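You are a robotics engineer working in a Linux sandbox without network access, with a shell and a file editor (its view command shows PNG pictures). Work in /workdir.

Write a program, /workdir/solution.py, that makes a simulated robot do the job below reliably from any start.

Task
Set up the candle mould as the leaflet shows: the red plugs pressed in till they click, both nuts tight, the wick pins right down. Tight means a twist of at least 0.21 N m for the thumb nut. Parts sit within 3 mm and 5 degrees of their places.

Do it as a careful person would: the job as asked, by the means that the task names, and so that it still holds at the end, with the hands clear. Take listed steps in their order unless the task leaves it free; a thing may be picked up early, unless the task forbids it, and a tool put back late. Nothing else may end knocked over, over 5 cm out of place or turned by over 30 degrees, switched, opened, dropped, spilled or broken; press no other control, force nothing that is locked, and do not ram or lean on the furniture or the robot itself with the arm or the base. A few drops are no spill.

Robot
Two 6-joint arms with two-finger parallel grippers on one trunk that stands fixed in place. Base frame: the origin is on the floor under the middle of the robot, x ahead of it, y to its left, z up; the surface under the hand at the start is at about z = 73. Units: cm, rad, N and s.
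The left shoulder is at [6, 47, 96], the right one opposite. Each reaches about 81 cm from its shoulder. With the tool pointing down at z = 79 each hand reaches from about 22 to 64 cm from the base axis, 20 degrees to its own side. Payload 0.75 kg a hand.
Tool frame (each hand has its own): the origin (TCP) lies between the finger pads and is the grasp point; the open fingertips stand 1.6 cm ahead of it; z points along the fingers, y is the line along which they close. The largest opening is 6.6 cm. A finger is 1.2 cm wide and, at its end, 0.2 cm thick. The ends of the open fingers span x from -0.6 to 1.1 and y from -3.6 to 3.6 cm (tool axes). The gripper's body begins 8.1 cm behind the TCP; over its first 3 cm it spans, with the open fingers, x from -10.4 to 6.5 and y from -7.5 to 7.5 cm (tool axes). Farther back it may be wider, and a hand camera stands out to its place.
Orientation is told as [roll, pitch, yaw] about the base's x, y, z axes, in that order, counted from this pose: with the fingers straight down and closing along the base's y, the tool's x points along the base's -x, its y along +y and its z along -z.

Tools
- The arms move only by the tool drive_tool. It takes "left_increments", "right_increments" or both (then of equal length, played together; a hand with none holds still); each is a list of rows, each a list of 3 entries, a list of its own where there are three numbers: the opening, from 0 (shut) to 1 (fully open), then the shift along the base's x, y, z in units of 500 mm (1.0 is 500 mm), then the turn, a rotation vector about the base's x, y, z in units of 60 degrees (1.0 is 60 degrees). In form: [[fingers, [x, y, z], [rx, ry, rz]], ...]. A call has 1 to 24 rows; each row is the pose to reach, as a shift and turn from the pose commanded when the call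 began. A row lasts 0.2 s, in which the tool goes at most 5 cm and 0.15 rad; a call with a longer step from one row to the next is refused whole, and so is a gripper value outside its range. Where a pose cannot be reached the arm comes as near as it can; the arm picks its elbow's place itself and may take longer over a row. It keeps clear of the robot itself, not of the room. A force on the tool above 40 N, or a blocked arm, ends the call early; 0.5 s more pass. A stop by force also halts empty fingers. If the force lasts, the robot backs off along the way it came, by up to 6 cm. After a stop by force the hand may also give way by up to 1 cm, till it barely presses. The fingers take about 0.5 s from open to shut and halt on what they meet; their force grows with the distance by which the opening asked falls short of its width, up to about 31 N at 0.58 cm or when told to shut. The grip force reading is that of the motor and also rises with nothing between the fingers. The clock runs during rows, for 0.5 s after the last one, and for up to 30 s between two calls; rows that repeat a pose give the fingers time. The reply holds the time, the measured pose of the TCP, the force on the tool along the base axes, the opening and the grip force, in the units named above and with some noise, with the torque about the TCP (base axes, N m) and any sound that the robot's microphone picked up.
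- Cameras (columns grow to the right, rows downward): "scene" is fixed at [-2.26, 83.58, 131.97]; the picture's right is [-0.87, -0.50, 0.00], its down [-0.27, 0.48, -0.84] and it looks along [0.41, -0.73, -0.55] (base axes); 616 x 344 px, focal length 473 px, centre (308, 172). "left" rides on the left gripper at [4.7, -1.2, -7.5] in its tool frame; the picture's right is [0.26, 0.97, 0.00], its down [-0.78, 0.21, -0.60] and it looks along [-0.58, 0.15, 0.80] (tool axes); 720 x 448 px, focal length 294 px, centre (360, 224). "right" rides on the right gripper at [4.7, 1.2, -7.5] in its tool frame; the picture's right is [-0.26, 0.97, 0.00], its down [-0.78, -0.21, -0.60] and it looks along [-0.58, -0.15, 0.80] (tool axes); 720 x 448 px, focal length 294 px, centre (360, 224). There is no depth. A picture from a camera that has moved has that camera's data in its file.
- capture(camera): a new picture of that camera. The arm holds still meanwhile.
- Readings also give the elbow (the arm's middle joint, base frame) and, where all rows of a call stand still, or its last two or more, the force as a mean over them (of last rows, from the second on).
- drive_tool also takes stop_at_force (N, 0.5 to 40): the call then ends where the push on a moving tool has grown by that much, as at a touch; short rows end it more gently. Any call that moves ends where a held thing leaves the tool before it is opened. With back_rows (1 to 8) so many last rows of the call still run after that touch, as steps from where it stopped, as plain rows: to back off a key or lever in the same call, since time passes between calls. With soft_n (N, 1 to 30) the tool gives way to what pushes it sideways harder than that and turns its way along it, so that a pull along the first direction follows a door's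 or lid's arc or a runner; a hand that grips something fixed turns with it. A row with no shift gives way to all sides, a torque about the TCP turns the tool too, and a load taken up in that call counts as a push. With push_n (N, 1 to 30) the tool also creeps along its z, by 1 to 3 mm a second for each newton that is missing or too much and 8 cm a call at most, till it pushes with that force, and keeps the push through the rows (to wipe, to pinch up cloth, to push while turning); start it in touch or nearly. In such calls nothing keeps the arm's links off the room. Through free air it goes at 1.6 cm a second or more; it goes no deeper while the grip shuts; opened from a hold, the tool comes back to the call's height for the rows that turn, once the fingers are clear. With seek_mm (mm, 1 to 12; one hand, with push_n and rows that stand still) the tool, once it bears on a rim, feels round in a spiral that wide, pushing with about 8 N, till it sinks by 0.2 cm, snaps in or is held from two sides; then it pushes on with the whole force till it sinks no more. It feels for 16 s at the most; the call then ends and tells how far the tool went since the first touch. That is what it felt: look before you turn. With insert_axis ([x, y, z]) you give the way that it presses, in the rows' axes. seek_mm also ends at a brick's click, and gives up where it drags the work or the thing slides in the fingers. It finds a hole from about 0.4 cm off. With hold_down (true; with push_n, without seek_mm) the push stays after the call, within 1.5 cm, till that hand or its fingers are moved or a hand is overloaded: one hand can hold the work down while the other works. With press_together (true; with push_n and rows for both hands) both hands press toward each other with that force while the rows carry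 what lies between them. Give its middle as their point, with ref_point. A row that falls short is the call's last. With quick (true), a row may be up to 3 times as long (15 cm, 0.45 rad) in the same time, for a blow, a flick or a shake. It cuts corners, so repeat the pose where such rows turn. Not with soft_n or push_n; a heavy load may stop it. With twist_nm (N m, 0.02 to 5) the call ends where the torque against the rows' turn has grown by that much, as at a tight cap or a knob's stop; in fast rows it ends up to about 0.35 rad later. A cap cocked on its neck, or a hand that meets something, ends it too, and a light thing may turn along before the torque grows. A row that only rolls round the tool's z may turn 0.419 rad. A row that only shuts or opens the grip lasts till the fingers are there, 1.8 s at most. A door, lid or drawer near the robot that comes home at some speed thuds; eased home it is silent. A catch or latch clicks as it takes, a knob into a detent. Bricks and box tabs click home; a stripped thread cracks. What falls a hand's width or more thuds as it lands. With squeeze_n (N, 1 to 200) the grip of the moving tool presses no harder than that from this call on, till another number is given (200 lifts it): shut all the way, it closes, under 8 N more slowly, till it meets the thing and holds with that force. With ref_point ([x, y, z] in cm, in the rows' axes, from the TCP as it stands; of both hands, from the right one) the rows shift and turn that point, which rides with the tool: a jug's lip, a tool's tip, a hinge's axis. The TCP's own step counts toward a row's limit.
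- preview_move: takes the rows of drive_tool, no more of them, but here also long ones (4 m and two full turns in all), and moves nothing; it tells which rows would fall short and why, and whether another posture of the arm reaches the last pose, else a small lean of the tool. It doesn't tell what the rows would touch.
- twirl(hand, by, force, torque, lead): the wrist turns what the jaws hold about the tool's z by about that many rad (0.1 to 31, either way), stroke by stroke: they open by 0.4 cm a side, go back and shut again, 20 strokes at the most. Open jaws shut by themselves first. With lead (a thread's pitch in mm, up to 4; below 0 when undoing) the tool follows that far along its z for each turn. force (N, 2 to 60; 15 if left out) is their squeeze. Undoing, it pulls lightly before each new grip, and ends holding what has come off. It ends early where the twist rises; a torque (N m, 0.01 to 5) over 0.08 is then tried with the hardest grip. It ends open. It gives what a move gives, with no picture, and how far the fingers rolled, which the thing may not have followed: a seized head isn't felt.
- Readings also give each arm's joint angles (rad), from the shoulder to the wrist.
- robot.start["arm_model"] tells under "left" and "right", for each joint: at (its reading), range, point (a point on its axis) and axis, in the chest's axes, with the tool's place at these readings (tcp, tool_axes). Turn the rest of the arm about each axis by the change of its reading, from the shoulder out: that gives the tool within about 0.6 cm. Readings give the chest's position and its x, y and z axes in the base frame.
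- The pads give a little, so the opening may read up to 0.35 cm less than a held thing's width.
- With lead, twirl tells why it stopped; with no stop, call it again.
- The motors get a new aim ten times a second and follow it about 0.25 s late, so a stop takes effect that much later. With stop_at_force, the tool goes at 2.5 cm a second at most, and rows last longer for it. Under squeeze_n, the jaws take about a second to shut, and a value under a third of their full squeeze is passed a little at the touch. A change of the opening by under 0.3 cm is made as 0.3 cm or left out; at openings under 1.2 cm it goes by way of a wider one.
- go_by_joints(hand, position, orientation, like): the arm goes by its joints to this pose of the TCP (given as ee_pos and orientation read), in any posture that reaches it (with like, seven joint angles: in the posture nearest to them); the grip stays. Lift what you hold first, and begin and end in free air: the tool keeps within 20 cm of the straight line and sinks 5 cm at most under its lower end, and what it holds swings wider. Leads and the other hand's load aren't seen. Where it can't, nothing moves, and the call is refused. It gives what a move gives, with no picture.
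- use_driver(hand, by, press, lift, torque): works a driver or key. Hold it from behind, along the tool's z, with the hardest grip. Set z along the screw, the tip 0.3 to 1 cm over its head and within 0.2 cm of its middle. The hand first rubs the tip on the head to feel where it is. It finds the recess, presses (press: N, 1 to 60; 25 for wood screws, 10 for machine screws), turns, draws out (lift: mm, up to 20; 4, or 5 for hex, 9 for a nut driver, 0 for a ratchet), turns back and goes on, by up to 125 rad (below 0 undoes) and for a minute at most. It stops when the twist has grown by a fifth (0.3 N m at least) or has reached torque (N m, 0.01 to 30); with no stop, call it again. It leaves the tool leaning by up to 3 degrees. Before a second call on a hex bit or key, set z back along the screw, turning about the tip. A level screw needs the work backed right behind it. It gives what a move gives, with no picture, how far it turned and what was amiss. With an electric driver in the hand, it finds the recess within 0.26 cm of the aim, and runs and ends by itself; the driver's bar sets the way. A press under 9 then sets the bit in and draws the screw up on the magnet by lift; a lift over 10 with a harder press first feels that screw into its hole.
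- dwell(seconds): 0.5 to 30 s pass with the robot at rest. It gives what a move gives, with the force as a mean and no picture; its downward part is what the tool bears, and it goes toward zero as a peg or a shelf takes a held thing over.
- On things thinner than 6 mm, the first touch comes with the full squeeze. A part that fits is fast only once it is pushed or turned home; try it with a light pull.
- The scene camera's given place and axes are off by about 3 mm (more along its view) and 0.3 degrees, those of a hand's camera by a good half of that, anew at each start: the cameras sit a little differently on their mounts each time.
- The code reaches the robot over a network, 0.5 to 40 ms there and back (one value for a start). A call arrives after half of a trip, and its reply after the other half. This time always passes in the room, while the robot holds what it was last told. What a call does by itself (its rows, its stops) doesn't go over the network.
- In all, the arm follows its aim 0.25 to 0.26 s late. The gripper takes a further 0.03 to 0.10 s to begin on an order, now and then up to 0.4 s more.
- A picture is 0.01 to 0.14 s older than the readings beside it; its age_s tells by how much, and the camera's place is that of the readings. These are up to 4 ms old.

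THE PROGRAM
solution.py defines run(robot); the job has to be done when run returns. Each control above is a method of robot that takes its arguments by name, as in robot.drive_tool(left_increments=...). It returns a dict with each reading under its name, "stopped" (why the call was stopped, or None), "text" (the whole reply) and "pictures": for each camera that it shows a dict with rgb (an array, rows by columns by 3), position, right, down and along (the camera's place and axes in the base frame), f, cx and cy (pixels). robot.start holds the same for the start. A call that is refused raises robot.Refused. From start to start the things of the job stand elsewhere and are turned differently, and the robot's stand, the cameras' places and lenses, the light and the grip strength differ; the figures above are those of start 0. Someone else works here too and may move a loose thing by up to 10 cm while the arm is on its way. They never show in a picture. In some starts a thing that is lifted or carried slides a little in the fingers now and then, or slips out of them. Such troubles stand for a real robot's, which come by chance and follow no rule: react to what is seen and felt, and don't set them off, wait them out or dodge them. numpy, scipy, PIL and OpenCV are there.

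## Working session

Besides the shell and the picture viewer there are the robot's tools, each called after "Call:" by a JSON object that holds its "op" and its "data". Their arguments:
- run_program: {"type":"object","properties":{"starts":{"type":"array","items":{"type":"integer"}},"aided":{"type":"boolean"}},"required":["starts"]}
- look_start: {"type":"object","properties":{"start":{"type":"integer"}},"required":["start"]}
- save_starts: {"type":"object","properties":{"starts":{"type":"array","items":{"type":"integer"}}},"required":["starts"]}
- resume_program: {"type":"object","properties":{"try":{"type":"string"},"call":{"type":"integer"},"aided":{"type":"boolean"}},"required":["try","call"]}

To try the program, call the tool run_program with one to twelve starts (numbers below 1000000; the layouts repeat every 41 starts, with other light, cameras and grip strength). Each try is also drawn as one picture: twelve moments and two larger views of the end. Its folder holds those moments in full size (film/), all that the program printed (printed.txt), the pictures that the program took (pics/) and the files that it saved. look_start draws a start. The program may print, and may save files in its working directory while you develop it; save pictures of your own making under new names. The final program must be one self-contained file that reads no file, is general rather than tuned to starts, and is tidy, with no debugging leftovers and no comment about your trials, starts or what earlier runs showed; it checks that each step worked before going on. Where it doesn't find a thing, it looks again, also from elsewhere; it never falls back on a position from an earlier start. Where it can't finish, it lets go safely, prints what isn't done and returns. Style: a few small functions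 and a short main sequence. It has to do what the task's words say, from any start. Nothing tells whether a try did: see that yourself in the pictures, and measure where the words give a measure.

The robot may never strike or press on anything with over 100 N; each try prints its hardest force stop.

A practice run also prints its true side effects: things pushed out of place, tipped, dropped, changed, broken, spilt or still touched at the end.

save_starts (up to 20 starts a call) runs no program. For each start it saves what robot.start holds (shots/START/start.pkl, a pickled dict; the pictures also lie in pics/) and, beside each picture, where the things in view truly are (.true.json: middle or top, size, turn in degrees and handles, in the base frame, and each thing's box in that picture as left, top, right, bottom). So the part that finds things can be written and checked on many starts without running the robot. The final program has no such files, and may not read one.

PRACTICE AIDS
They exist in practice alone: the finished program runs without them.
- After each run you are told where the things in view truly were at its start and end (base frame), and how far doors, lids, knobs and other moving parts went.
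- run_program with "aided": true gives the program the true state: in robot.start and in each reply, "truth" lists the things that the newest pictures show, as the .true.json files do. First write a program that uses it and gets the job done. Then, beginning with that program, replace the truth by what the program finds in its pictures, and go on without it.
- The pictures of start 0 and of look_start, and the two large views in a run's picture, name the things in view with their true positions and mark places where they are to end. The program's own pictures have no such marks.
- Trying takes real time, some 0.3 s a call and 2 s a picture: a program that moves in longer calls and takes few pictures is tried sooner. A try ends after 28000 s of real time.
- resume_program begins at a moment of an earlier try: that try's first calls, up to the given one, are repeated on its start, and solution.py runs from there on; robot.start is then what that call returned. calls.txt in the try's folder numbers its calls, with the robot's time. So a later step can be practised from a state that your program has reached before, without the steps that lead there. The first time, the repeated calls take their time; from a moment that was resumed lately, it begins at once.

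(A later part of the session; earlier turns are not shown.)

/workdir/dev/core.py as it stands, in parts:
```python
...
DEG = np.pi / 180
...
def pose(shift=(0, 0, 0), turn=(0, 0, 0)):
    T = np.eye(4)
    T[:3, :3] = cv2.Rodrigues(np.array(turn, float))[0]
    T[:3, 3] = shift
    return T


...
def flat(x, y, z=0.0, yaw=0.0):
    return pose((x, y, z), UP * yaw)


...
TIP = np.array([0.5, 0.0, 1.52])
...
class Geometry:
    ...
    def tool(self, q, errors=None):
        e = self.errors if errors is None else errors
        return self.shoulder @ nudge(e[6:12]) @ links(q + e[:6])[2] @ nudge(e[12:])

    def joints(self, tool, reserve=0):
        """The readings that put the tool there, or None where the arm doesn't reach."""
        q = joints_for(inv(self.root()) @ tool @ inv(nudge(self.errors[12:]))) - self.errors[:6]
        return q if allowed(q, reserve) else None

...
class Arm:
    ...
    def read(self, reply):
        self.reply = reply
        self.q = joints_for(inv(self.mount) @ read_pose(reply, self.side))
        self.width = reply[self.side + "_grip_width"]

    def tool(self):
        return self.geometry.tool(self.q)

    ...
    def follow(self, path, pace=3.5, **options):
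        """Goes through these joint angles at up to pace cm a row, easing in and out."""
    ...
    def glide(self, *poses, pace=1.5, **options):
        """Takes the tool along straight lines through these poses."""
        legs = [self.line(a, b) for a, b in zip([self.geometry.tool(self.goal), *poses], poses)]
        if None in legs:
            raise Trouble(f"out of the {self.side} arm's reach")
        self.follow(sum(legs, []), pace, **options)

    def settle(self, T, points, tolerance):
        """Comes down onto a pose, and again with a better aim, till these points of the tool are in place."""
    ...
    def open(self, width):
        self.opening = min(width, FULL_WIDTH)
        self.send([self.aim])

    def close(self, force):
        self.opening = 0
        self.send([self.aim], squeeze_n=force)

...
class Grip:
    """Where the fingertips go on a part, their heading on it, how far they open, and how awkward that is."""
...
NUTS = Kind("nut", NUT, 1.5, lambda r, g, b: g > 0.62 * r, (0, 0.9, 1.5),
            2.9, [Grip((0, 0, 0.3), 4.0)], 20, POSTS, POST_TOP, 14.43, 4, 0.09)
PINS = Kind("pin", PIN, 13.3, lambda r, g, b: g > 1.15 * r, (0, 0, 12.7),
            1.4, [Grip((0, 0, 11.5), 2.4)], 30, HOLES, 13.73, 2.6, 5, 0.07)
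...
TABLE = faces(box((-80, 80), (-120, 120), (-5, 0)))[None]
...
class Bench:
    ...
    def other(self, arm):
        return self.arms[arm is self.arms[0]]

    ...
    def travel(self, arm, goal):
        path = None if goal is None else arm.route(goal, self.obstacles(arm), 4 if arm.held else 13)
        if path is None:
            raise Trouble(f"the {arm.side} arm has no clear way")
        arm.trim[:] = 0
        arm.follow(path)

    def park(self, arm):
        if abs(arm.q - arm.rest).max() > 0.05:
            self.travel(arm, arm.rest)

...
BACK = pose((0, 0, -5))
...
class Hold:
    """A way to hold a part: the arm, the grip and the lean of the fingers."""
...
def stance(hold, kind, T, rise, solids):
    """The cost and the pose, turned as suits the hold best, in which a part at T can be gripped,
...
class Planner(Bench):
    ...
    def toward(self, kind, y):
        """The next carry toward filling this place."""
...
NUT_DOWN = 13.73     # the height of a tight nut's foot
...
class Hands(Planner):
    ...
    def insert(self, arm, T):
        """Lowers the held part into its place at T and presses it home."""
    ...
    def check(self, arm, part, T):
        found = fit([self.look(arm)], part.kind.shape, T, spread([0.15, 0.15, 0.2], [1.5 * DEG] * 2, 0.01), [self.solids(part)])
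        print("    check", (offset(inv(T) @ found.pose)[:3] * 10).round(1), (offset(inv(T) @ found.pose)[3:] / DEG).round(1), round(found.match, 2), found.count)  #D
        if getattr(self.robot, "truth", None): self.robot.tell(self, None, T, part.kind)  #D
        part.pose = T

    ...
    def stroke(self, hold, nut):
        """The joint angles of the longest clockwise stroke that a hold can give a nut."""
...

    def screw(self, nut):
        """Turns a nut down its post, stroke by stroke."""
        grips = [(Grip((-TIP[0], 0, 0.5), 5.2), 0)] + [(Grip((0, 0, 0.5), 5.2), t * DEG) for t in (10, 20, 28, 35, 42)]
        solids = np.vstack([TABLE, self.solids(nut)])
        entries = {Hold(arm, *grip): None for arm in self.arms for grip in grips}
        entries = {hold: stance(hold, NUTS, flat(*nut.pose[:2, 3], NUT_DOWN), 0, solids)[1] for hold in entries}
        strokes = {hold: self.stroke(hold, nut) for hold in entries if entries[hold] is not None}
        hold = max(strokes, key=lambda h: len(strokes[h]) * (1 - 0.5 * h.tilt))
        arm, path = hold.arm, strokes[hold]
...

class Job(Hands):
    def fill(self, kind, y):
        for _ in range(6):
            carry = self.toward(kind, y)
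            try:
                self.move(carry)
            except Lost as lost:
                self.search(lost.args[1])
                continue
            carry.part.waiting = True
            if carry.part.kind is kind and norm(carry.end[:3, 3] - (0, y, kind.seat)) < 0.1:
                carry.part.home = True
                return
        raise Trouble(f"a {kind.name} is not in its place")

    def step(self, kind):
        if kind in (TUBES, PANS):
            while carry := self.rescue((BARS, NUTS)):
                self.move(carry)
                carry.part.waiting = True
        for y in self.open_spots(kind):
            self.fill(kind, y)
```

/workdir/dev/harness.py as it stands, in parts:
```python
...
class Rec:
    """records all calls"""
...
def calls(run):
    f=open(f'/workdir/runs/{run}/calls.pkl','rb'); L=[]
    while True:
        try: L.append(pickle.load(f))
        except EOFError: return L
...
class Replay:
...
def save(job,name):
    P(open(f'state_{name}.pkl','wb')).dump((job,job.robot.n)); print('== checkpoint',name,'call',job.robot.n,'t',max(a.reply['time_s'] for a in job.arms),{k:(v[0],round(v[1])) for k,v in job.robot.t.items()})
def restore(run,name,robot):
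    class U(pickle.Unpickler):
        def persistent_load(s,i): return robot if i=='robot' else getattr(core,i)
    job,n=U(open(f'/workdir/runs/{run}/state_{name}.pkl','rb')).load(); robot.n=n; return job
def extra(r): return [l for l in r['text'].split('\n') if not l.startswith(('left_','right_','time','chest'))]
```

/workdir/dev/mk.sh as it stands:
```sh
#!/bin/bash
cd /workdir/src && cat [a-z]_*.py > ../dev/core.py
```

View /workdir/runs/022_start12/film.png

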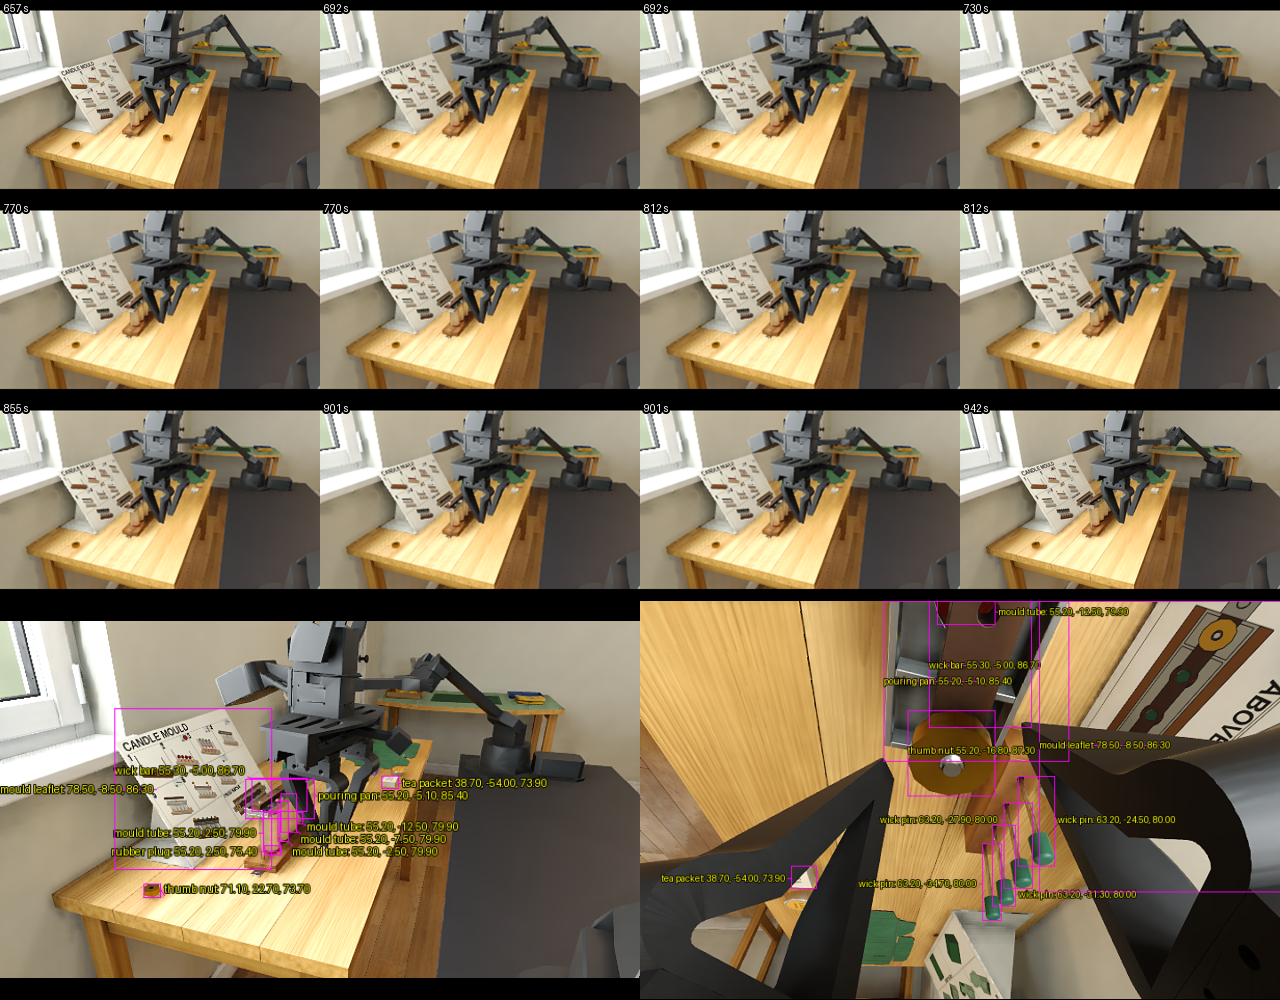

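```bash
cd /workdir; ls runs; grep -l -i "nut" runs/*/printed.txt runs/*/log.txt | head -20; cat runs/022_start12/calls.txt | tail -12; python3 - <<'E'
import sys; sys.path.insert(0,'dev')
from harness import *
L=calls('022_start12')
for n,k,r in L[-8:]:
    print(n,{a:(len(b) if isinstance(b,list) else b) for a,b in k.items()},r['time_s'],r.get('right_ft_torque'),extra(r))
E
```

```text
002_start1
005_start0
006_start5
007_start21
007_start23
007_start28
007_start8
008_start5
009_start12
009_start18
009_start37
009_start5
010_start5
011_start8
012_start8
013_start8
014_start8
015_start0
015_start12
015_start3
015_start8
016_start0
016_start1
016_start19
016_start2
016_start3
016_start8
016_start9
017_start0
017_start1
017_start2
018_start0
018_start1
018_start12
018_start19
018_start2
018_start3
019_start3
020_start29
021_start12
022_start12
runs/005_start0/printed.txt
runs/011_start8/printed.txt
runs/015_start0/printed.txt
runs/015_start12/printed.txt
runs/015_start3/printed.txt
runs/015_start8/printed.txt
runs/016_start0/printed.txt
runs/016_start1/printed.txt
runs/016_start19/printed.txt
runs/016_start2/printed.txt
runs/016_start3/printed.txt
runs/016_start8/printed.txt
runs/016_start9/printed.txt
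runs/019_start3/printed.txt
runs/022_start12/printed.txt
runs/018_start0/log.txt
runs/018_start1/log.txt
runs/018_start12/log.txt
runs/018_start19/log.txt
runs/018_start2/log.txt
450 909.9 s drive_tool
451 918.5 s drive_tool
452 920.6 s drive_tool
453 920.6 s capture
454 921.6 s drive_tool
455 926.5 s drive_tool
456 928.7 s drive_tool
457 930.6 s drive_tool
458 939.2 s drive_tool
459 941.3 s drive_tool
460 941.3 s capture
461 942.3 s drive_tool
drive_tool {'right_increments': 1} 921.6 [0.0, 0.0, -0.01] ["right joints allow a turn about the tool's z of: [1.222, -4.712]"]
drive_tool {'right_increments': 22} 926.5 [-0.03, -0.03, -0.01] ["right joints allow a turn about the tool's z of: [3.84, -2.094]"]
drive_tool {'right_increments': 8} 928.7 [-0.02, -0.03, -0.08] ["right joints allow a turn about the tool's z of: [4.538, -1.396]"]
drive_tool {'right_increments': 1, 'squeeze_n': 15} 930.6 [-0.13, 0.02, -0.07] ["right joints allow a turn about the tool's z of: [4.538, -1.396]"]
drive_tool {'right_increments': 22, 'twist_nm': 0.15} 939.2 [-0.12, 0.02, 0.09] ["right joints allow a turn about the tool's z of: [1.92, -4.014]"]
drive_tool {'right_increments': 8, 'twist_nm': 0.15} 941.3 [0.17, -0.18, 0.19] ["right joints allow a turn about the tool's z of: [1.222, -4.712]"]Traceback (most recent call last):
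  File "<stdin>", line 5, in <module>
KeyError: 'time_s'
```

```bash
cd /workdir; tail -40 runs/011_start8/printed.txt | cut -c1-220; for r in 012_start8 013_start8 014_start8; do echo == $r; tail -22 runs/$r/printed.txt | cut -c1-220; done
```

```text
left tips [0.04 0.07 0.12] 0.93 base [45.88 -0.31  0.24  0.01 -0.03 -0.02] 0.96 166
right tips [-0.02  0.04 -0.22] 1.0 base [-1.5  -2.52 -1.95 -0.04  0.07 -0.01] 0.97 170
leaflet [12.07  1.34  0.02  0.    0.   -0.02] 0.87 block [  7.98 -24.5    0.07   0.    -0.    -0.  ] 0.85
  found plug [-13.73  19.37] 0.91 395
  found plug [ 5.05 21.52] 0.88 721
  found plug [-15.1  29. ] 0.88 355
  found plug [-21.31  20.19] 0.84 360
  found tube [  0.87 -25.72] 0.8 874
  found tube [ -3.26 -33.57] 0.72 835
  found tube [ -9.87 -27.79] 0.72 721
  found tube [ 5.63 -2.98] 0.7 1482
  found pan [-18.64  -3.99] 0.9 822
  found bar [-11.05  -3.9 ] 0.78 1283
  found nut [5.15 6.18] 0.85 731
  found nut [ 3.96 30.04] 0.73 699
  found pin [  8.01 -19.46] 0.8 307
  found pin [  8.02 -22.83] 0.78 276
  found pin [  8.04 -26.22] 0.78 293
  found pin [  8.07 -29.62] 0.77 277
== checkpoint explored call 52 t 92.8
  pick plug left 10 0 -48 moved [ 0.05  0.03 -0.03] 0.85 69
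    settled 0 [[0.1, 0.0, 0.2]]
    width 2.59 33.0 off [0.11 0.01 0.04]
    in hand [ 1.  -3.1  0.5] [ 0.2 -1.  -0. ] 0.3 46 base 0.78 46 [-0.2 -0.1 -0.1]
== checkpoint hover call 62 t 125.5
    settled 2 [[0.2, 0.1, 0.2]]
    in hand [ 0.3 -0.2  0. ] [-0.8 -1.   0. ] 0.36 46 base 0.77 45 [ 0.1  0.1 -0.2]
Traceback (most recent call last):
  File "solution.py", line 11, in run
    a.glide(at(1.7)@inv(a.grip),pace=.4); rep('1.7'); a.glide(at(1.2)@inv(a.grip),pace=.4); rep('1.2')
                                          ~~~^^^^^^^
  File "solution.py", line 10, in rep
    def rep(t): print(t,((a.tool()@a.grip)[:3,3]-(0,2.5,0)),swing(inv(c.end)@a.tool()@a.grip)/DEG,a.reply[a.side+'_mean force'],a.width,extra(a.reply))
                                                                                                  ~~~~~~~^^^^^^^^^^^^^^^^^^^^^^
KeyError: 'left_mean force'
== 012_start8
8 [ 0.12 -0.23  1.32] [-0.23 -0.43  0.15] [0.1, 1.1, 8.5] 3.57 ["left joints allow a turn about the tool's z of: [2.967, -2.967]"]
12 [ 0.1  -0.21  1.31] [-0.23 -0.2   0.19] [-0.6, -0.6, 12.9] 3.57 ["left joints allow a turn about the tool's z of: [2.967, -2.967]"]
16 [ 0.1  -0.21  1.3 ] [-0.34 -0.26  0.18] [1.0, -1.3, 17.0] 3.57 ["left joints allow a turn about the tool's z of: [2.967, -2.967]"]
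20 [ 0.07 -0.18  1.3 ] [-0.34 -0.14  0.29] [0.5, -0.9, 18.8] 3.57 ["left joints allow a turn about the tool's z of: [2.967, -2.967]"]
24 [ 0.09 -0.15  1.2 ] [-0.4  -0.14  0.28] [3.6, -3.2, 23.2] 3.57 ["left joints allow a turn about the tool's z of: [2.967, -2.967]", 'heard: snap']
28 [ 0.08 -0.14  1.19] [-0.51 -0.14  0.38] [4.3, -4.0, 25.0] 3.57 ["left joints allow a turn about the tool's z of: [2.967, -2.967]"]
0 [ 0.08 -0.16  1.21] [-0.28 -0.2   0.19] [0.2, -0.9, 1.4] 3.57 ["left joints allow a turn about the tool's z of: [2.967, -2.967]"]
[-0.02  2.5   1.23  0.01  0.   -0.85] 0.8372227713916001
  pick plug right 35 0 74 moved [-0.06  0.01 -0.03] 0.9 61
    settled 6 [[0.2, 1.0, 11.5]]
    width 0.0 25.9 off [ 1.33 -0.05  1.76]
Traceback (most recent call last):
  File "solution.py", line 16, in run
    j.pick(part,c.hold,c.start); end=c.end; j.bring(a,pose(UP*2)@end); j.look(a)
    ~~~~~~^^^^^^^^^^^^^^^^^^^^^
  File "/workdir/dev/core.py", line 965, in pick
    raise Trouble(f"a {kind.name} is not in the fingers")
core.Trouble: a plug is not in the fingers
== 013_start8
left hand would fall short: row 2 (row 2: the arm would meet the robot's body; short by 0.6 cm and 0.0 rad; no clear posture reaches the last pose from here; it does with the tool turned by [-0.192, 0.175, 0.0] rad about
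every row is in reach
left hand would fall short: row 1 (row 1: joint 5 at its end (1 is at the shoulder); short by 2.5 cm and 0.192 rad; another posture of the arm reaches the last pose)
== 014_start8
  File "solution.py", line 8, in run
    j.step(k); save(j,k.name)
    ~~~~~~^^^
  File "/workdir/dev/core.py", line 1199, in step
    self.fill(kind, y)
    ~~~~~~~~~^^^^^^^^^
  File "/workdir/dev/core.py", line 1186, in fill
    self.move(carry)
    ~~~~~~~~~^^^^^^^
  File "/workdir/dev/core.py", line 1177, in move
    (self.insert if on_mould(carry.end) else self.set_down)(arm, carry.end)
    ~~~~~~~~~~~~~~~~~~~~~~~~~~~~~~~~~~~~~~~~~~~~~~~~~~~~~~~^^^^^^^^^^^^^^^^
  File "/workdir/dev/core.py", line 1159, in insert
    arm.press(arm.grip[:3, 3], kind.push * share)  #D
    ~~~~~~~~~^^^^^^^^^^^^^^^^^^^^^^^^^^^^^^^^^^^^
  File "/workdir/dev/core.py", line 619, in press
    self.send(list(np.linspace(self.aim, aim, 4)[1:]) + [aim])
    ~~~~~~~~~^^^^^^^^^^^^^^^^^^^^^^^^^^^^^^^^^^^^^^^^^^^^^^^^^
  File "/workdir/dev/core.py", line 576, in send
    raise Stopped(why)
core.Stopped: stopped in row 4 (left hand): the force on the tool passed its limit at 42 N (the readings are from after the stop); the commanded pose is now the measured one
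```

```bash
cd /workdir; grep -v found runs/019_start3/printed.txt | tail -30 | cut -c1-240; echo; grep -v found runs/019_start3/log.txt | tail -30 | cut -c1-240; echo; grep -v found runs/020_start29/log.txt | tail -30 | cut -c1-240
```

```text
{'stopped': None, 'text': 'every row is in reach', 'every row is in reach': '', 'truth': [{'name': 'wick bar', 'centre': [34.2, -9.3, 73.6], 'size': [27.0, 2.0, 1.2], 'yaw': 85.0, 'tilt': 0, 'foot_top_z': [73.0, 74.2]}, {'name': 'mould tube
{'stopped': None, 'text': "right hand would fall short: row 2 (row 2: the arm would meet the robot's body; short by 7.7 cm and 0.0 rad; no clear posture reaches the last pose from here)", 'right hand would fall short': "row 2 (row 2: the ar
90 0 74.8 [(26, 'every row is in reach'), (24, 'right hand would fall short: row 2 (row 2: the arm would mee'), (22, 'right hand would fall short: row 2 (row 2: the arm would mee'), (20, 'right hand would fall short: row 2 (row 2: the arm w
90 0 77 [(26, 'every row is in reach'), (24, 'every row is in reach'), (22, 'right hand would fall short: row 2 (row 2: the arm would mee'), (20, 'right hand would fall short: row 2 (row 2: the arm would mee')]
90 0 73.5 [(26, 'every row is in reach'), (24, 'right hand would fall short: row 2 (row 2: the arm would mee'), (22, 'right hand would fall short: row 2 (row 2: the arm would mee'), (20, 'right hand would fall short: row 2 (row 2: the arm w
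90 20 74.8 [(26, 'every row is in reach'), (24, 'right hand would fall short: row 2 (row 2: the arm would mee'), (22, 'right hand would fall short: row 2 (row 2: the arm would mee'), (20, 'right hand would fall short: row 2 (row 2: the arm 
0 0 74.8 [(26, 'every row is in reach'), (24, 'right hand would fall short: row 2 (row 2: the arm would mee'), (22, 'right hand would fall short: row 2 (row 2: the arm would mee'), (20, 'right hand would fall short: row 2 (row 2: the arm wo
0 0 72 [(26, 'every row is in reach'), (24, 'right hand would fall short: row 2 (row 2: the arm would mee'), (22, 'right hand would fall short: row 2 (row 2: the arm would mee'), (20, 'right hand would fall short: row 2 (row 2: the arm woul
0 20 74.8 [(26, 'right hand would fall short: row 2 (row 2: the arm would mee'), (24, 'right hand would fall short: row 2 (row 2: the arm would mee'), (22, 'right hand would fall short: row 2 (row 2: the arm would mee'), (20, 'right hand wo

grep: runs/019_start3/log.txt: No such file or directory
grep: runs/020_start29/log.txt: No such file or directory
```

```bash
cd /workdir; tail -40 runs/020_start29/printed.txt | cut -c1-260; for r in 006_start5 008_start5 010_start5; do echo == $r; tail -25 runs/$r/printed.txt | cut -c1-260; done
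```

```text
== 006_start5
dith cmd [ 0.187 -0.583  0.359] meas [ 0.29 -0.2  -0.3 ] rot [ 0.704  0.389 -0.153] F [1.1, 0.5, 0.8] [0.768, 0.223, 0.0, 1.712, -0.127, 0.796, 0.312] 72.6
dith cmd [ 0.345 -0.317 -0.024] meas [ 0.23 -0.2  -0.55] rot [ 0.557  0.34  -0.487] F [0.5, -0.3, 0.7] [0.768, 0.223, 0.0, 1.723, -0.124, 0.784, 0.305] 74.9
dith cmd [ 0.345 -0.272 -0.065] meas [ 0.24 -0.1  -0.66] rot [ 0.602  0.315 -0.348] F [0.6, 0.2, -0.8] [0.766, 0.223, 0.0, 1.726, -0.124, 0.78, 0.304] 77.3
time_s: 96.5
left_ee_pos: [32.24, 12.27, 99.96]
left_orientation: [0.04, 0.012, 0.0]
left_contact_force: [-1.9, 1.8, -1.4]
left_mean force: [-1.47, 2.36, -0.89]
left_ft_torque: [-0.03, -0.03, -0.01]
left_grip_width: 0.0
left_finger_force: 23.5
left_joint angles: [0.93, 0.297, 0.0, 1.377, -0.014, 1.508, 0.93]
left_elbow: [14.57, 35.39, 122.99]
right_ee_pos: [31.71, -12.3, 100.0]
right_orientation: [0.03, -0.789, 1.566]
right_contact_force: [-1.2, -1.2, -0.6]
right_mean force: [-0.57, -0.21, 0.07]
right_ft_torque: [-0.01, -0.02, -0.01]
right_grip_width: 6.59
right_finger_force: 0.1
right_joint angles: [0.663, -0.005, 0.0, 1.986, 0.874, 0.846, -1.414]
right_elbow: [10.59, -43.4, 126.0]
left joints allow a turn about the tool's z of: [3.84, -2.094]
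chest position: [-0.01, 0.0, 96.01]
chest axes: [[1.0, 0.0, 0.0], [0.0, 1.0, 0.0], [0.0, 0.0, 1.0]]
== 008_start5
!! None ['left hand out of reach, approached as far as the arm can: row 9 (row 9: the arm is stretched; short by 1.0 cm and 0.0 rad)']
!! None ['left hand out of reach, approached as far as the arm can: row 1 (row 1: the arm is stretched; short by 1.2 cm and 0.035 rad)']
dith e [ -34 -778 1192  -19   38 -730] tau [ 0.76 -0.22 -0.05  0.19  0.12 -0.04] dp [-17.4   15.31   3.01]
gbj e [  3 -32   2   0  -3  -8] tau [-0.21 -0.33 -1.19 -0.08 -0.76  0.03] dp [0.04 0.2  1.3 ]
dith e [ -1 -16 -10   0   1  -1] tau [ 0.12 -0.24  0.06  0.03  0.17  0.  ] dp [ 0.09 -0.15  0.98]
press 75.5 e [ 0 -9  4  0 -7  2] tau [-0.01 -0.39 -0.28  0.05 -0.04  0.01] dp [ 0.16 -0.09  0.32]
     [39.84, 24.09, 75.18] [0.7, -0.6, 1.7] [0.06, -0.01, -0.01]
press 74.5 e [  0  -2   1   0 -12   2] tau [ 0.06 -3.37 -0.94  0.01  0.47 -0.03] dp [ 0.16 -0.12  0.01]
     [39.84, 24.12, 74.49] [-1.8, 1.9, 10.8] [0.08, 0.06, 0.03]
press 73.5 e [  0  23  -2   0 -35   2] tau [ 0.15 -8.89  0.02  0.05  2.75 -0.02] dp [ 0.14 -0.13 -0.97]
     [39.86, 24.13, 74.47] [-11.0, 7.3, 30.3] [0.16, 0.17, 0.02]
!! stopped in row 3 (left hand): the force on the tool passed its limit at 46 N (the readings are from after the stop); the commanded pose is now the measured one []
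press 72.5 e [  0  51  -5   0 -57   2] tau [  0.41 -11.81   0.21   0.16   3.59   0.03] dp [ 0.17 -0.12 -2.  ]
     [39.83, 24.12, 74.5] [-1.8, -0.5, 6.5] [0.03, 0.05, -0.03]
press 71.5 e [  0  77 -10   0 -73   2] tau [-0.29 -5.77  0.3  -0.11  1.97 -0.03] dp [ 0.13 -0.03 -2.96]
     [39.87, 24.03, 74.46] [-8.6, 4.6, 20.0] [0.12, 0.14, 0.03]
!! stopped in row 4 (left hand): the force on the tool passed its limit at 41 N (the readings are from after the stop); the commanded pose is now the measured one []
press 70.5 e [  2 104 -16   0 -96   2] tau [ -0.14 -10.36   0.64  -0.04   3.38  -0.02] dp [ 0.15 -0.03 -3.98]
     [39.85, 24.03, 74.48] [-0.9, 0.2, 7.2] [0.03, -0.02, 0.02]
press 69.5 e [   2  131  -22    0 -115    2] tau [-0.21 -5.61  0.44 -0.12  2.01 -0.05] dp [ 0.13 -0.02 -4.96]
     [39.87, 24.02, 74.46] [-7.0, 4.8, 21.0] [0.1, 0.16, 0.05]
press 72.0 e [  2  85  -7   0 -97   2] tau [-0.07  0.33 -0.24 -0.03 -0.28  0.  ] dp [ 0.34 -0.13 -3.36]
     [39.66, 24.13, 75.36] [1.0, -0.1, -2.0] [-0.03, -0.03, 0.0]
press 76.0 e [   2   72    9    0 -108    2] tau [ 0.08  0.6   0.23 -0.   -0.08  0.  ] dp [ 0.4  -0.18 -3.22]
     [39.6, 24.18, 79.22] [0.9, -0.7, -2.2] [-0.05, 0.0, 0.0]
== 010_start5
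j1   8 [ 3 -1 10 -2 -4 10] cart [-0.7  2.2 -2.9] [ 5.  3. -6.]
j1   4 [ 3 -1 10 -2 -4 10] cart [-0.8  2.2 -2.8] [ 5.  3. -6.]
j1   0 [ 3 -1 10 -3 -1 11] cart [-1.1  2.5 -3. ] [ 7.  5. -6.]
j1  -4 [ 3 -2 10 -1 -6 10] cart [-0.5  2.  -2.5] [ 5.  0. -6.]
j1  -8 [ 3 -6 10 -2 -2 11] cart [-1.   2.7 -0.9] [ 5.  0. -6.]
j1 -12 [ 3 -6  9 -2  0 11] cart [-1.   2.7 -0.5] [ 5.  0. -6.]
j1 -16 [  3 -15   8  -6  -3  13] cart [-1.1  1.8  4.3] [-7. -6. -7.]
j1 -20 [  4 -18  11  -9  -5  16] cart [-1.4  2.1  5.1] [-9. -7. -8.]
same [ 10 -21  10   4  -4   8] cart [1.8 5.8 6.6] [ -5. -15.   2.]
same [ 10 -22   8   5  -4   7] cart [2.2 5.3 8.3] [ -6. -19.   2.]
same [  8 -22   4   7   1   8] cart [2.1 5.  9.1] [ -4. -19.  -1.]
same [  8 -20   4   8  -1   3] cart [2.3 4.6 8.2] [ -5. -18.   3.]
same [ 11 -23   8   3  -6  14] cart [2.6 5.4 8.6] [ -7. -21.  -3.]
same [ 10 -21   8   4  -4   9] cart [2.4 5.4 7.8] [ -6. -18.   1.]
rand [  9 -21   5   9  -1   4] cart [2.4 5.2 8.3] [ -4. -19.   2.]
rand [ 12 -21   6  -2  -4  11] cart [2.6 5.2 8. ] [-10. -15.   3.]
rand [  9 -19   5   8  -3   4] cart [2.7 4.9 7.8] [ -5. -18.   3.]
rand [ 11 -18   3   3  -2  15] cart [3.2 4.8 8. ] [ -5. -18.  -3.]
rand [ 12 -21   5   4   0  11] cart [2.8 5.9 8.1] [ -4. -17.   1.]
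rand [ 13 -24   7  -3  -5  15] cart [2.5 5.3 9.1] [-12. -17.  -0.]
dith [ 4  0  2 -1 -3  5] cart [ 1.1  1.4 -0.9] [ 1. -1. -1.]
dith [ 3  5  5 -3 -3  0] cart [ 0.2  1.4 -4.3] [3. 8. 4.]
dith [ 4  2 10 -1 -4  5] cart [-0.3  2.8 -4.7] [ 7.  6. -1.]
dith [ 3  0  5 -3  2  0] cart [-0.5  2.  -1.8] [2. 7. 4.]
dith [ 3  3  6 -6 -2  6] cart [-0.3  1.3 -3.3] [ 2.  7. -1.]
```

```bash
cd /workdir; grep -l twirl runs/*/calls.txt; for f in $(grep -l twirl runs/*/calls.txt); do d=$(dirname $f); grep -v found $d/printed.txt $d/log.txt 2>/dev/null | cut -d: -f2- | tail -30 | cut -c1-300; done
```

```text
runs/016_start19/calls.txt
runs/016_start9/calls.txt
  pick nut [ 2.8 23.1  0. ] left tilt 0 0 hd -18 moved [ 0.02  0.06 -0.04] 0.74 64 to [ 0.  11.8 13.7] hd -33 cost 0.0 t 110.5
       [[-1.3, -0.1, -0.1]]
    width 2.81 28.1 off [-0.08  0.05 -0.04]
    in hand [-0.1  0.4 -0.5] [-0.3  0.7 -0. ] 0.61 46 base 0.93 95 [ 0. -0. -0.]
       [[0.6, 1.6, -0.4]]
       [[0.5, 1.0, 0.1]]
       [[-0.6, -0.6, 0.0]]
       [[-1.6, -0.5, -0.4]]
       [[-0.3, -2.0, -0.3]]
       [[-0.2, -0.3, -0.7]]
== checkpoint nut call 69 t 127.4 {'cpu': (0, 40), 'go_by_joints': (2, 2), 'drive_tool': (41, 136), 'capture': (26, 40)}
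   truth [([45.1, 21.8, 89.2], 42.0, 1)] [0.04, 0.04, -0.01] []
      probe [ 0.08 -0.04 14.58] [-0. -0.  0.] [1.2, -0.4, -0.1] 2.7 
   truth [([45.2, 21.8, 88.4], 34.0, 1)] [0.05, 0.03, 0.0] []
      4N [ 0.1  -0.02 14.41] [-0.  -0.1  0. ] [2.0, -1.8, 7.3] 2.68 
   truth [([45.2, 21.8, 88.2], 34.0, 0)] [0.03, 0.05, 0.02] []
      0.7 [ 0.31  0.08 14.45] [-0.  -0.6 40.2] [2.4, 0.3, -1.6] 2.86 
   truth [([45.2, 21.8, 88.2], 59.0, 0)] [-0.04, -0.13, 0.01] []
      -0.7 [ 0.14 -0.38 14.42] [ -0.   -0.5 -40.2] [2.0, -2.6, 0.6] 2.86 
   truth [([45.2, 21.8, 88.2], -21.0, 0)] [-0.09, 0.04, 0.04] []
      -1.4 [-0.14 -0.42 14.39] [ -0.3  -0.1 -80.3] [-1.9, -0.6, 4.1] 2.86 
   truth [([45.2, 21.8, 88.2], -61.0, 0)] [-0.07, -0.07, 0.09] []
      3.14 [ 0.54  0.12 14.43] [   1.1   -0.3 -140.5] [-1.56, 0.73, 0.19] 4.49 
   truth [([45.2, 21.8, 88.1], 133.0, 0)] [-0.01, 0.03, 0.02] ['fingers rolled: 3.142', 'strokes: 2']
      6.28 [ 0.53  0.23 14.08] [  -0.1   -0.2 -140. ] [-0.84, -0.18, -1.46] 4.47 
   truth [([45.2, 21.8, 88.0], 127.0, 0)] [-0.03, -0.01, 0.03] ['fingers rolled: 6.283', 'strokes: 3']
      12.5 [ 0.44  0.28 12.76] [  -1.1    0.3 -134. ] [-1.44, 0.58, -1.84] 4.3 
   truth [([45.2, 21.8, 87.7], 127.0, 0)] [-0.04, 0.01, 0.03] ['fingers rolled: 12.497', 'strokes: 5']
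      31 [-0.07  0.27 10.15] [ -0.6   0.6 -52.2] [-0.94, 0.61, 2.52] 1.68 
   truth [([45.2, 21.8, 87.4], -2.0, 0)] [0.02, -0.07, -0.04] ['fingers rolled: 14.626', 'strokes: 6', 'stopped: the grip shut on nothing']
       [[1.7, 0.2, -0.1]]
       [[-0.5, 0.1, 0.1]]
    width 2.7 30.8 off [-0.01  0.05  0.02]
    in hand [ 0.9 -0.4 -1.2] [0.3 0.2 0. ] 0.51 46 base 0.89 105 [-0.2  0.1 -0. ]
       [[-0.3, -2.1, -0.0]]
       [[-0.5, 0.9, -0.4]]
       [[-0.1, 0.7, -0.4]]
       [[-0.7, 0.9, -0.7]]
       [[-1.2, 1.3, -0.7]]
       [[-0.6, -0.4, -0.6]]
== checkpoint nut call 72 t 134.4 {'cpu': (0, 50), 'go_by_joints': (2, 2), 'drive_tool': (43, 148), 'capture': (27, 42)}
   truth [([45.0, 21.8, 89.2], -53.0, 1)] [0.05, 0.01, -0.04] []
      probe [ 0.1  -0.07 14.7 ] [ 0.1 -0.4 -0.1] [-0.1, -0.2, 0.4] 2.7 
   truth [([45.2, 21.8, 88.5], -53.0, 1)] [-0.01, -0.02, -0.03] []
      4N [ 0.1  -0.01 14.39] [ 0.2 -0.3 -0. ] [0.5, -0.4, 4.8] 2.7 
   truth [([45.2, 21.8, 88.2], -53.0, 0)] [0.02, -0.03, -0.04] []
      0.7 [ 0.65  0.15 14.44] [ 0.2 -1.2 40.3] [3.6, -0.5, -1.4] 2.82 
   truth [([45.2, 21.8, 88.2], -39.0, 0)] [-0.01, -0.07, -0.03] []
      -0.7 [ 0.27 -0.66 14.44] [  0.2  -1.3 -40.1] [6.0, -6.3, -1.6] 2.82 
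   truth [([45.2, 21.8, 88.2], -118.0, 0)] [-0.04, 0.02, -0.01] []
      -1.4 [-0.32 -0.86 14.42] [ -0.2  -0.4 -80.7] [-0.3, -3.8, 4.6] 2.67 
   truth [([45.2, 21.8, 88.2], -151.0, 0)] [0.08, 0.03, 0.06] []
      3.14 [-0.37 -0.91 14.31] [  -1.8    1.7 -139.1] [-1.45, 5.29, -2.27] 4.32 
   truth [([45.2, 21.8, 88.1], 34.0, 0)] [0.02, 0.08, 0.09] ['fingers rolled: 3.142', 'strokes: 2']
      6.28 [ 0.47  0.11 13.14] [  -0.3    0.3 -137.6] [-1.35, 0.39, -1.02] 6.33 
   truth [([45.2, 21.8, 88.0], 35.0, 0)] [0.0, -0.03, 0.03] ['fingers rolled: 6.283', 'strokes: 3']
      12.5 [ 0.4   0.04 11.78] [  -0.7   -0.1 -131.1] [-2.2, 1.02, -0.96] 3.9 
   truth [([45.2, 21.8, 87.7], 40.0, 0)] [-0.05, -0.01, 0.06] ['fingers rolled: 12.497', 'strokes: 5']
      31 [-0.08  0.1  10.26] [ -1.4  -0.5 -36.4] [-1.02, 0.76, 1.68] 1.62 
   truth [([45.2, 21.8, 87.6], 74.0, 0)] [0.0, 0.02, 0.03] ['fingers rolled: 4.939', 'strokes: 3', 'stopped: the grip shut on nothing']
```

```bash
cd /workdir; python3 - <<'E'
s=open('src/f_job.py').read()
a=s.index('    def screw(self, nut):'); b=s.index('class Job(Hands):')
s=s[:a]+'''    def straddle(self, nut):
        """Brings open fingers around a nut on its post; returns the hold and its stroke."""
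        grips = [(Grip((-TIP[0], 0, 0.5), 5.2), 0)] + [(Grip((0, 0, 0.5), 5.2), t * DEG) for t in (10, 20, 28, 35, 42)]
        solids = np.vstack([TABLE, self.solids(nut)])
        entries = {Hold(arm, *grip): None for arm in self.arms for grip in grips}
        entries = {hold: stance(hold, NUTS, flat(*nut.pose[:2, 3], NUT_DOWN), 0, solids)[1] for hold in entries}
        strokes = {hold: self.stroke(hold, nut) for hold in entries if entries[hold] is not None}
        hold = max(strokes, key=lambda h: len(strokes[h]) * (1 - 0.5 * h.tilt))
        arm, path = hold.arm, strokes[hold]
        print("  screw", arm.side, round(hold.tilt / DEG), len(path) * 6, {(h.arm.side[0], round(h.tilt / DEG)): len(p) * 6 for h, p in strokes.items() if p})  #D
        middle = entries[hold] @ hold.tool()
        self.park(self.other(arm))
        arm.opening = hold.grip.span
        self.travel(arm, arm.geometry.joints(middle @ BACK))
        arm.settle(middle, [TIP], 0.2)
        return hold, path


'''+s[b:]
open('src/f_job.py','w').write(s)
E
bash dev/mk.sh
cat > solution.py <<'E'
import os
for v in ('OMP_NUM_THREADS','OPENBLAS_NUM_THREADS'): os.environ[v]='1'
import sys; sys.path.insert(0,'/workdir/dev')
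from core import *
from harness import *
cv2.setNumThreads(1)
def screw(j,r,nut,plan):
    hold,path=j.straddle(nut); arm=hold.arm
    def here(): return int(np.argmin(norm(path-arm.q,axis=1)))
    def go(m):
        k=here(); arm.follow(path[m:k+1][::-1] if k>=m else path[k:m+1],3.85)
    for turns,squeeze,twist,pace in plan:
        left=int(turns*60); print('   plan',turns,squeeze,twist,pace)
        while left>0:
            n=min(left,len(path)-1); m=(len(path)-1-n)//2
            go(m); arm.close(squeeze); left-=n
            try: arm.follow(path[m:m+n+1],pace,twist_nm=twist); tag='turned'
            except Stopped: left=0; tag='STOP after %d'%((here()-m)*6)
            r.nut(j,arm,nut,hold,tag,True); print('         ',[(t['name'][:6],t['centre'][2],t['tilt']) for t in r.truth if t['name'] in('wick bar','pouring pan')])
            arm.open(hold.grip.span)
    go(len(path)//2); arm.glide(arm.tool()@BACK); nut.pose=flat(0,nut.pose[1,3],NUT_DOWN); j.check(arm,nut,nut.pose)
def run(robot):
    r=Rec(robot); so=sys.stdout; sys.stdout=open('log.txt','w',buffering=1)
    j=restore('018_start12','bar',r)
    try:
        j.step(NUTS); save(j,'on')
        A,B=sorted([p for p in j.parts if p.kind is NUTS],key=lambda p:-p.pose[1,3])
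        screw(j,r,A,[(5,15,.15,3.85)]); save(j,'A')
        screw(j,r,B,[(8,15,.15,3.85),(.5,200,.25,1)]); save(j,'B')
        screw(j,r,A,[(3,200,.15,2),(.5,200,.25,1),(.2,200,.25,1)]); save(j,'A2')
        screw(j,r,B,[(.5,200,.25,1),(.2,200,.25,1),(.3,200,.3,1)]); save(j,'nut')
        try: j.step(PINS)
        except Trouble as e: print('TROUBLE',e); save(j,'trouble'); return
        save(j,'pin')
    except Trouble as e:
        print('TROUBLE',e); print('TROUBLE',e,file=so); save(j,'trouble')
    finally: sys.stdout=so
E
cd dev; cat > t11.py <<'E'
from core import *
from harness import *
r=Replay('021_start12'); j=restore('021_start12','trouble',r)
c=j.toward(NUTS,11.8); print(c.cost,c.hold.arm.side,c.hold.tilt,c.start[:3,3],c.end[:3,3])
nut=c.part; nut.pose=flat(0,11.8,14.43)
try: j.straddle(nut)
except End as e: print(e)
E
python3 t11.py
```

```text
0.8600420784345014 left 0.7330382858376184 [15.92 27.72  0.02] [ 0.   11.8  14.43]
  screw left 35 120 {('l', 20): 66, ('l', 28): 108, ('l', 35): 120, ('l', 42): 126}
2 drive_tool
```

Call:
{"op": "resume_program", "data": {"try": "018_start12", "call": 343, "aided": true}}

```text
start 12: the program ran to its end; ended at 1643 s after 427 calls; force stops 0; side effects: none; picture: runs/023_start12/film.png
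truly, at the start (base frame, cm): pouring pan middle [36.7, -13.3, 73.7], turned -84.0 degrees; wick bar middle [46.8, -7.1, 73.6], turned -86.0 degrees; mould tube middle [60.7, -16.7, 77.2], turned -94.0 degrees; wick pin middle [63.2, -24.5, 80.0], turned -90.0 degrees; mould tube middle [45.0, -41.7, 77.2], turned -113.0 degrees; wick pin middle [63.2, -27.9, 80.0], turned -90.0 degrees; mould tube middle [49.6, -33.7, 77.2], turned -61.0 degrees; wick pin middle [63.2, -31.3, 80.0], turned -90.0 degrees; mould tube middle [36.4, -36.6, 77.2], turned -41.0 degrees; wick pin middle [63.2, -34.7, 80.0], turned -90.0 degrees; rubber plug middle [37.6, 24.4, 74.2], turned -58.0 degrees; rubber plug middle [40.1, 16.4, 74.2], turned -113.0 degrees; rubber plug middle [51.9, 15.7, 74.2], turned -90.0 degrees; rubber plug middle [46.2, 15.0, 74.2], turned -90.0 degrees; thumb nut middle [71.1, 22.7, 73.7], turned 38.0 degrees; thumb nut middle [39.7, 6.5, 73.7], turned 124.0 degrees
truly, at the end (base frame, cm): pouring pan middle [55.2, -5.1, 84.8], turned 90.0 degrees; wick bar middle [55.3, -4.9, 86.1], turned 90.0 degrees; mould tube middle [55.2, -12.5, 79.8], turned -89.0 degrees; wick pin middle [55.2, -2.5, 82.1], turned -56.0 degrees; mould tube middle [55.2, -7.4, 79.8], turned -82.0 degrees; wick pin middle [55.2, -7.5, 82.1], turned -45.0 degrees; mould tube middle [55.2, 2.5, 79.9], turned 2.0 degrees; wick pin middle [55.4, -12.4, 82.1], turned -69.0 degrees; mould tube middle [55.2, -2.5, 79.8], turned 30.0 degrees; wick pin middle [55.3, 2.5, 82.1], turned -93.0 degrees; rubber plug middle [55.2, 2.5, 75.4], turned -4.0 degrees; rubber plug middle [55.2, -2.5, 75.4], turned -139.0 degrees; rubber plug middle [55.2, -7.5, 75.4], turned -166.0 degrees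; thumb nut middle [55.2, 6.8, 87.5], turned 89.0 degrees; thumb nut middle [55.2, -16.8, 87.4], turned -107.0 degrees; mould leaflet middle [78.5, -8.5, 86.3], turned -90.0 degrees
```

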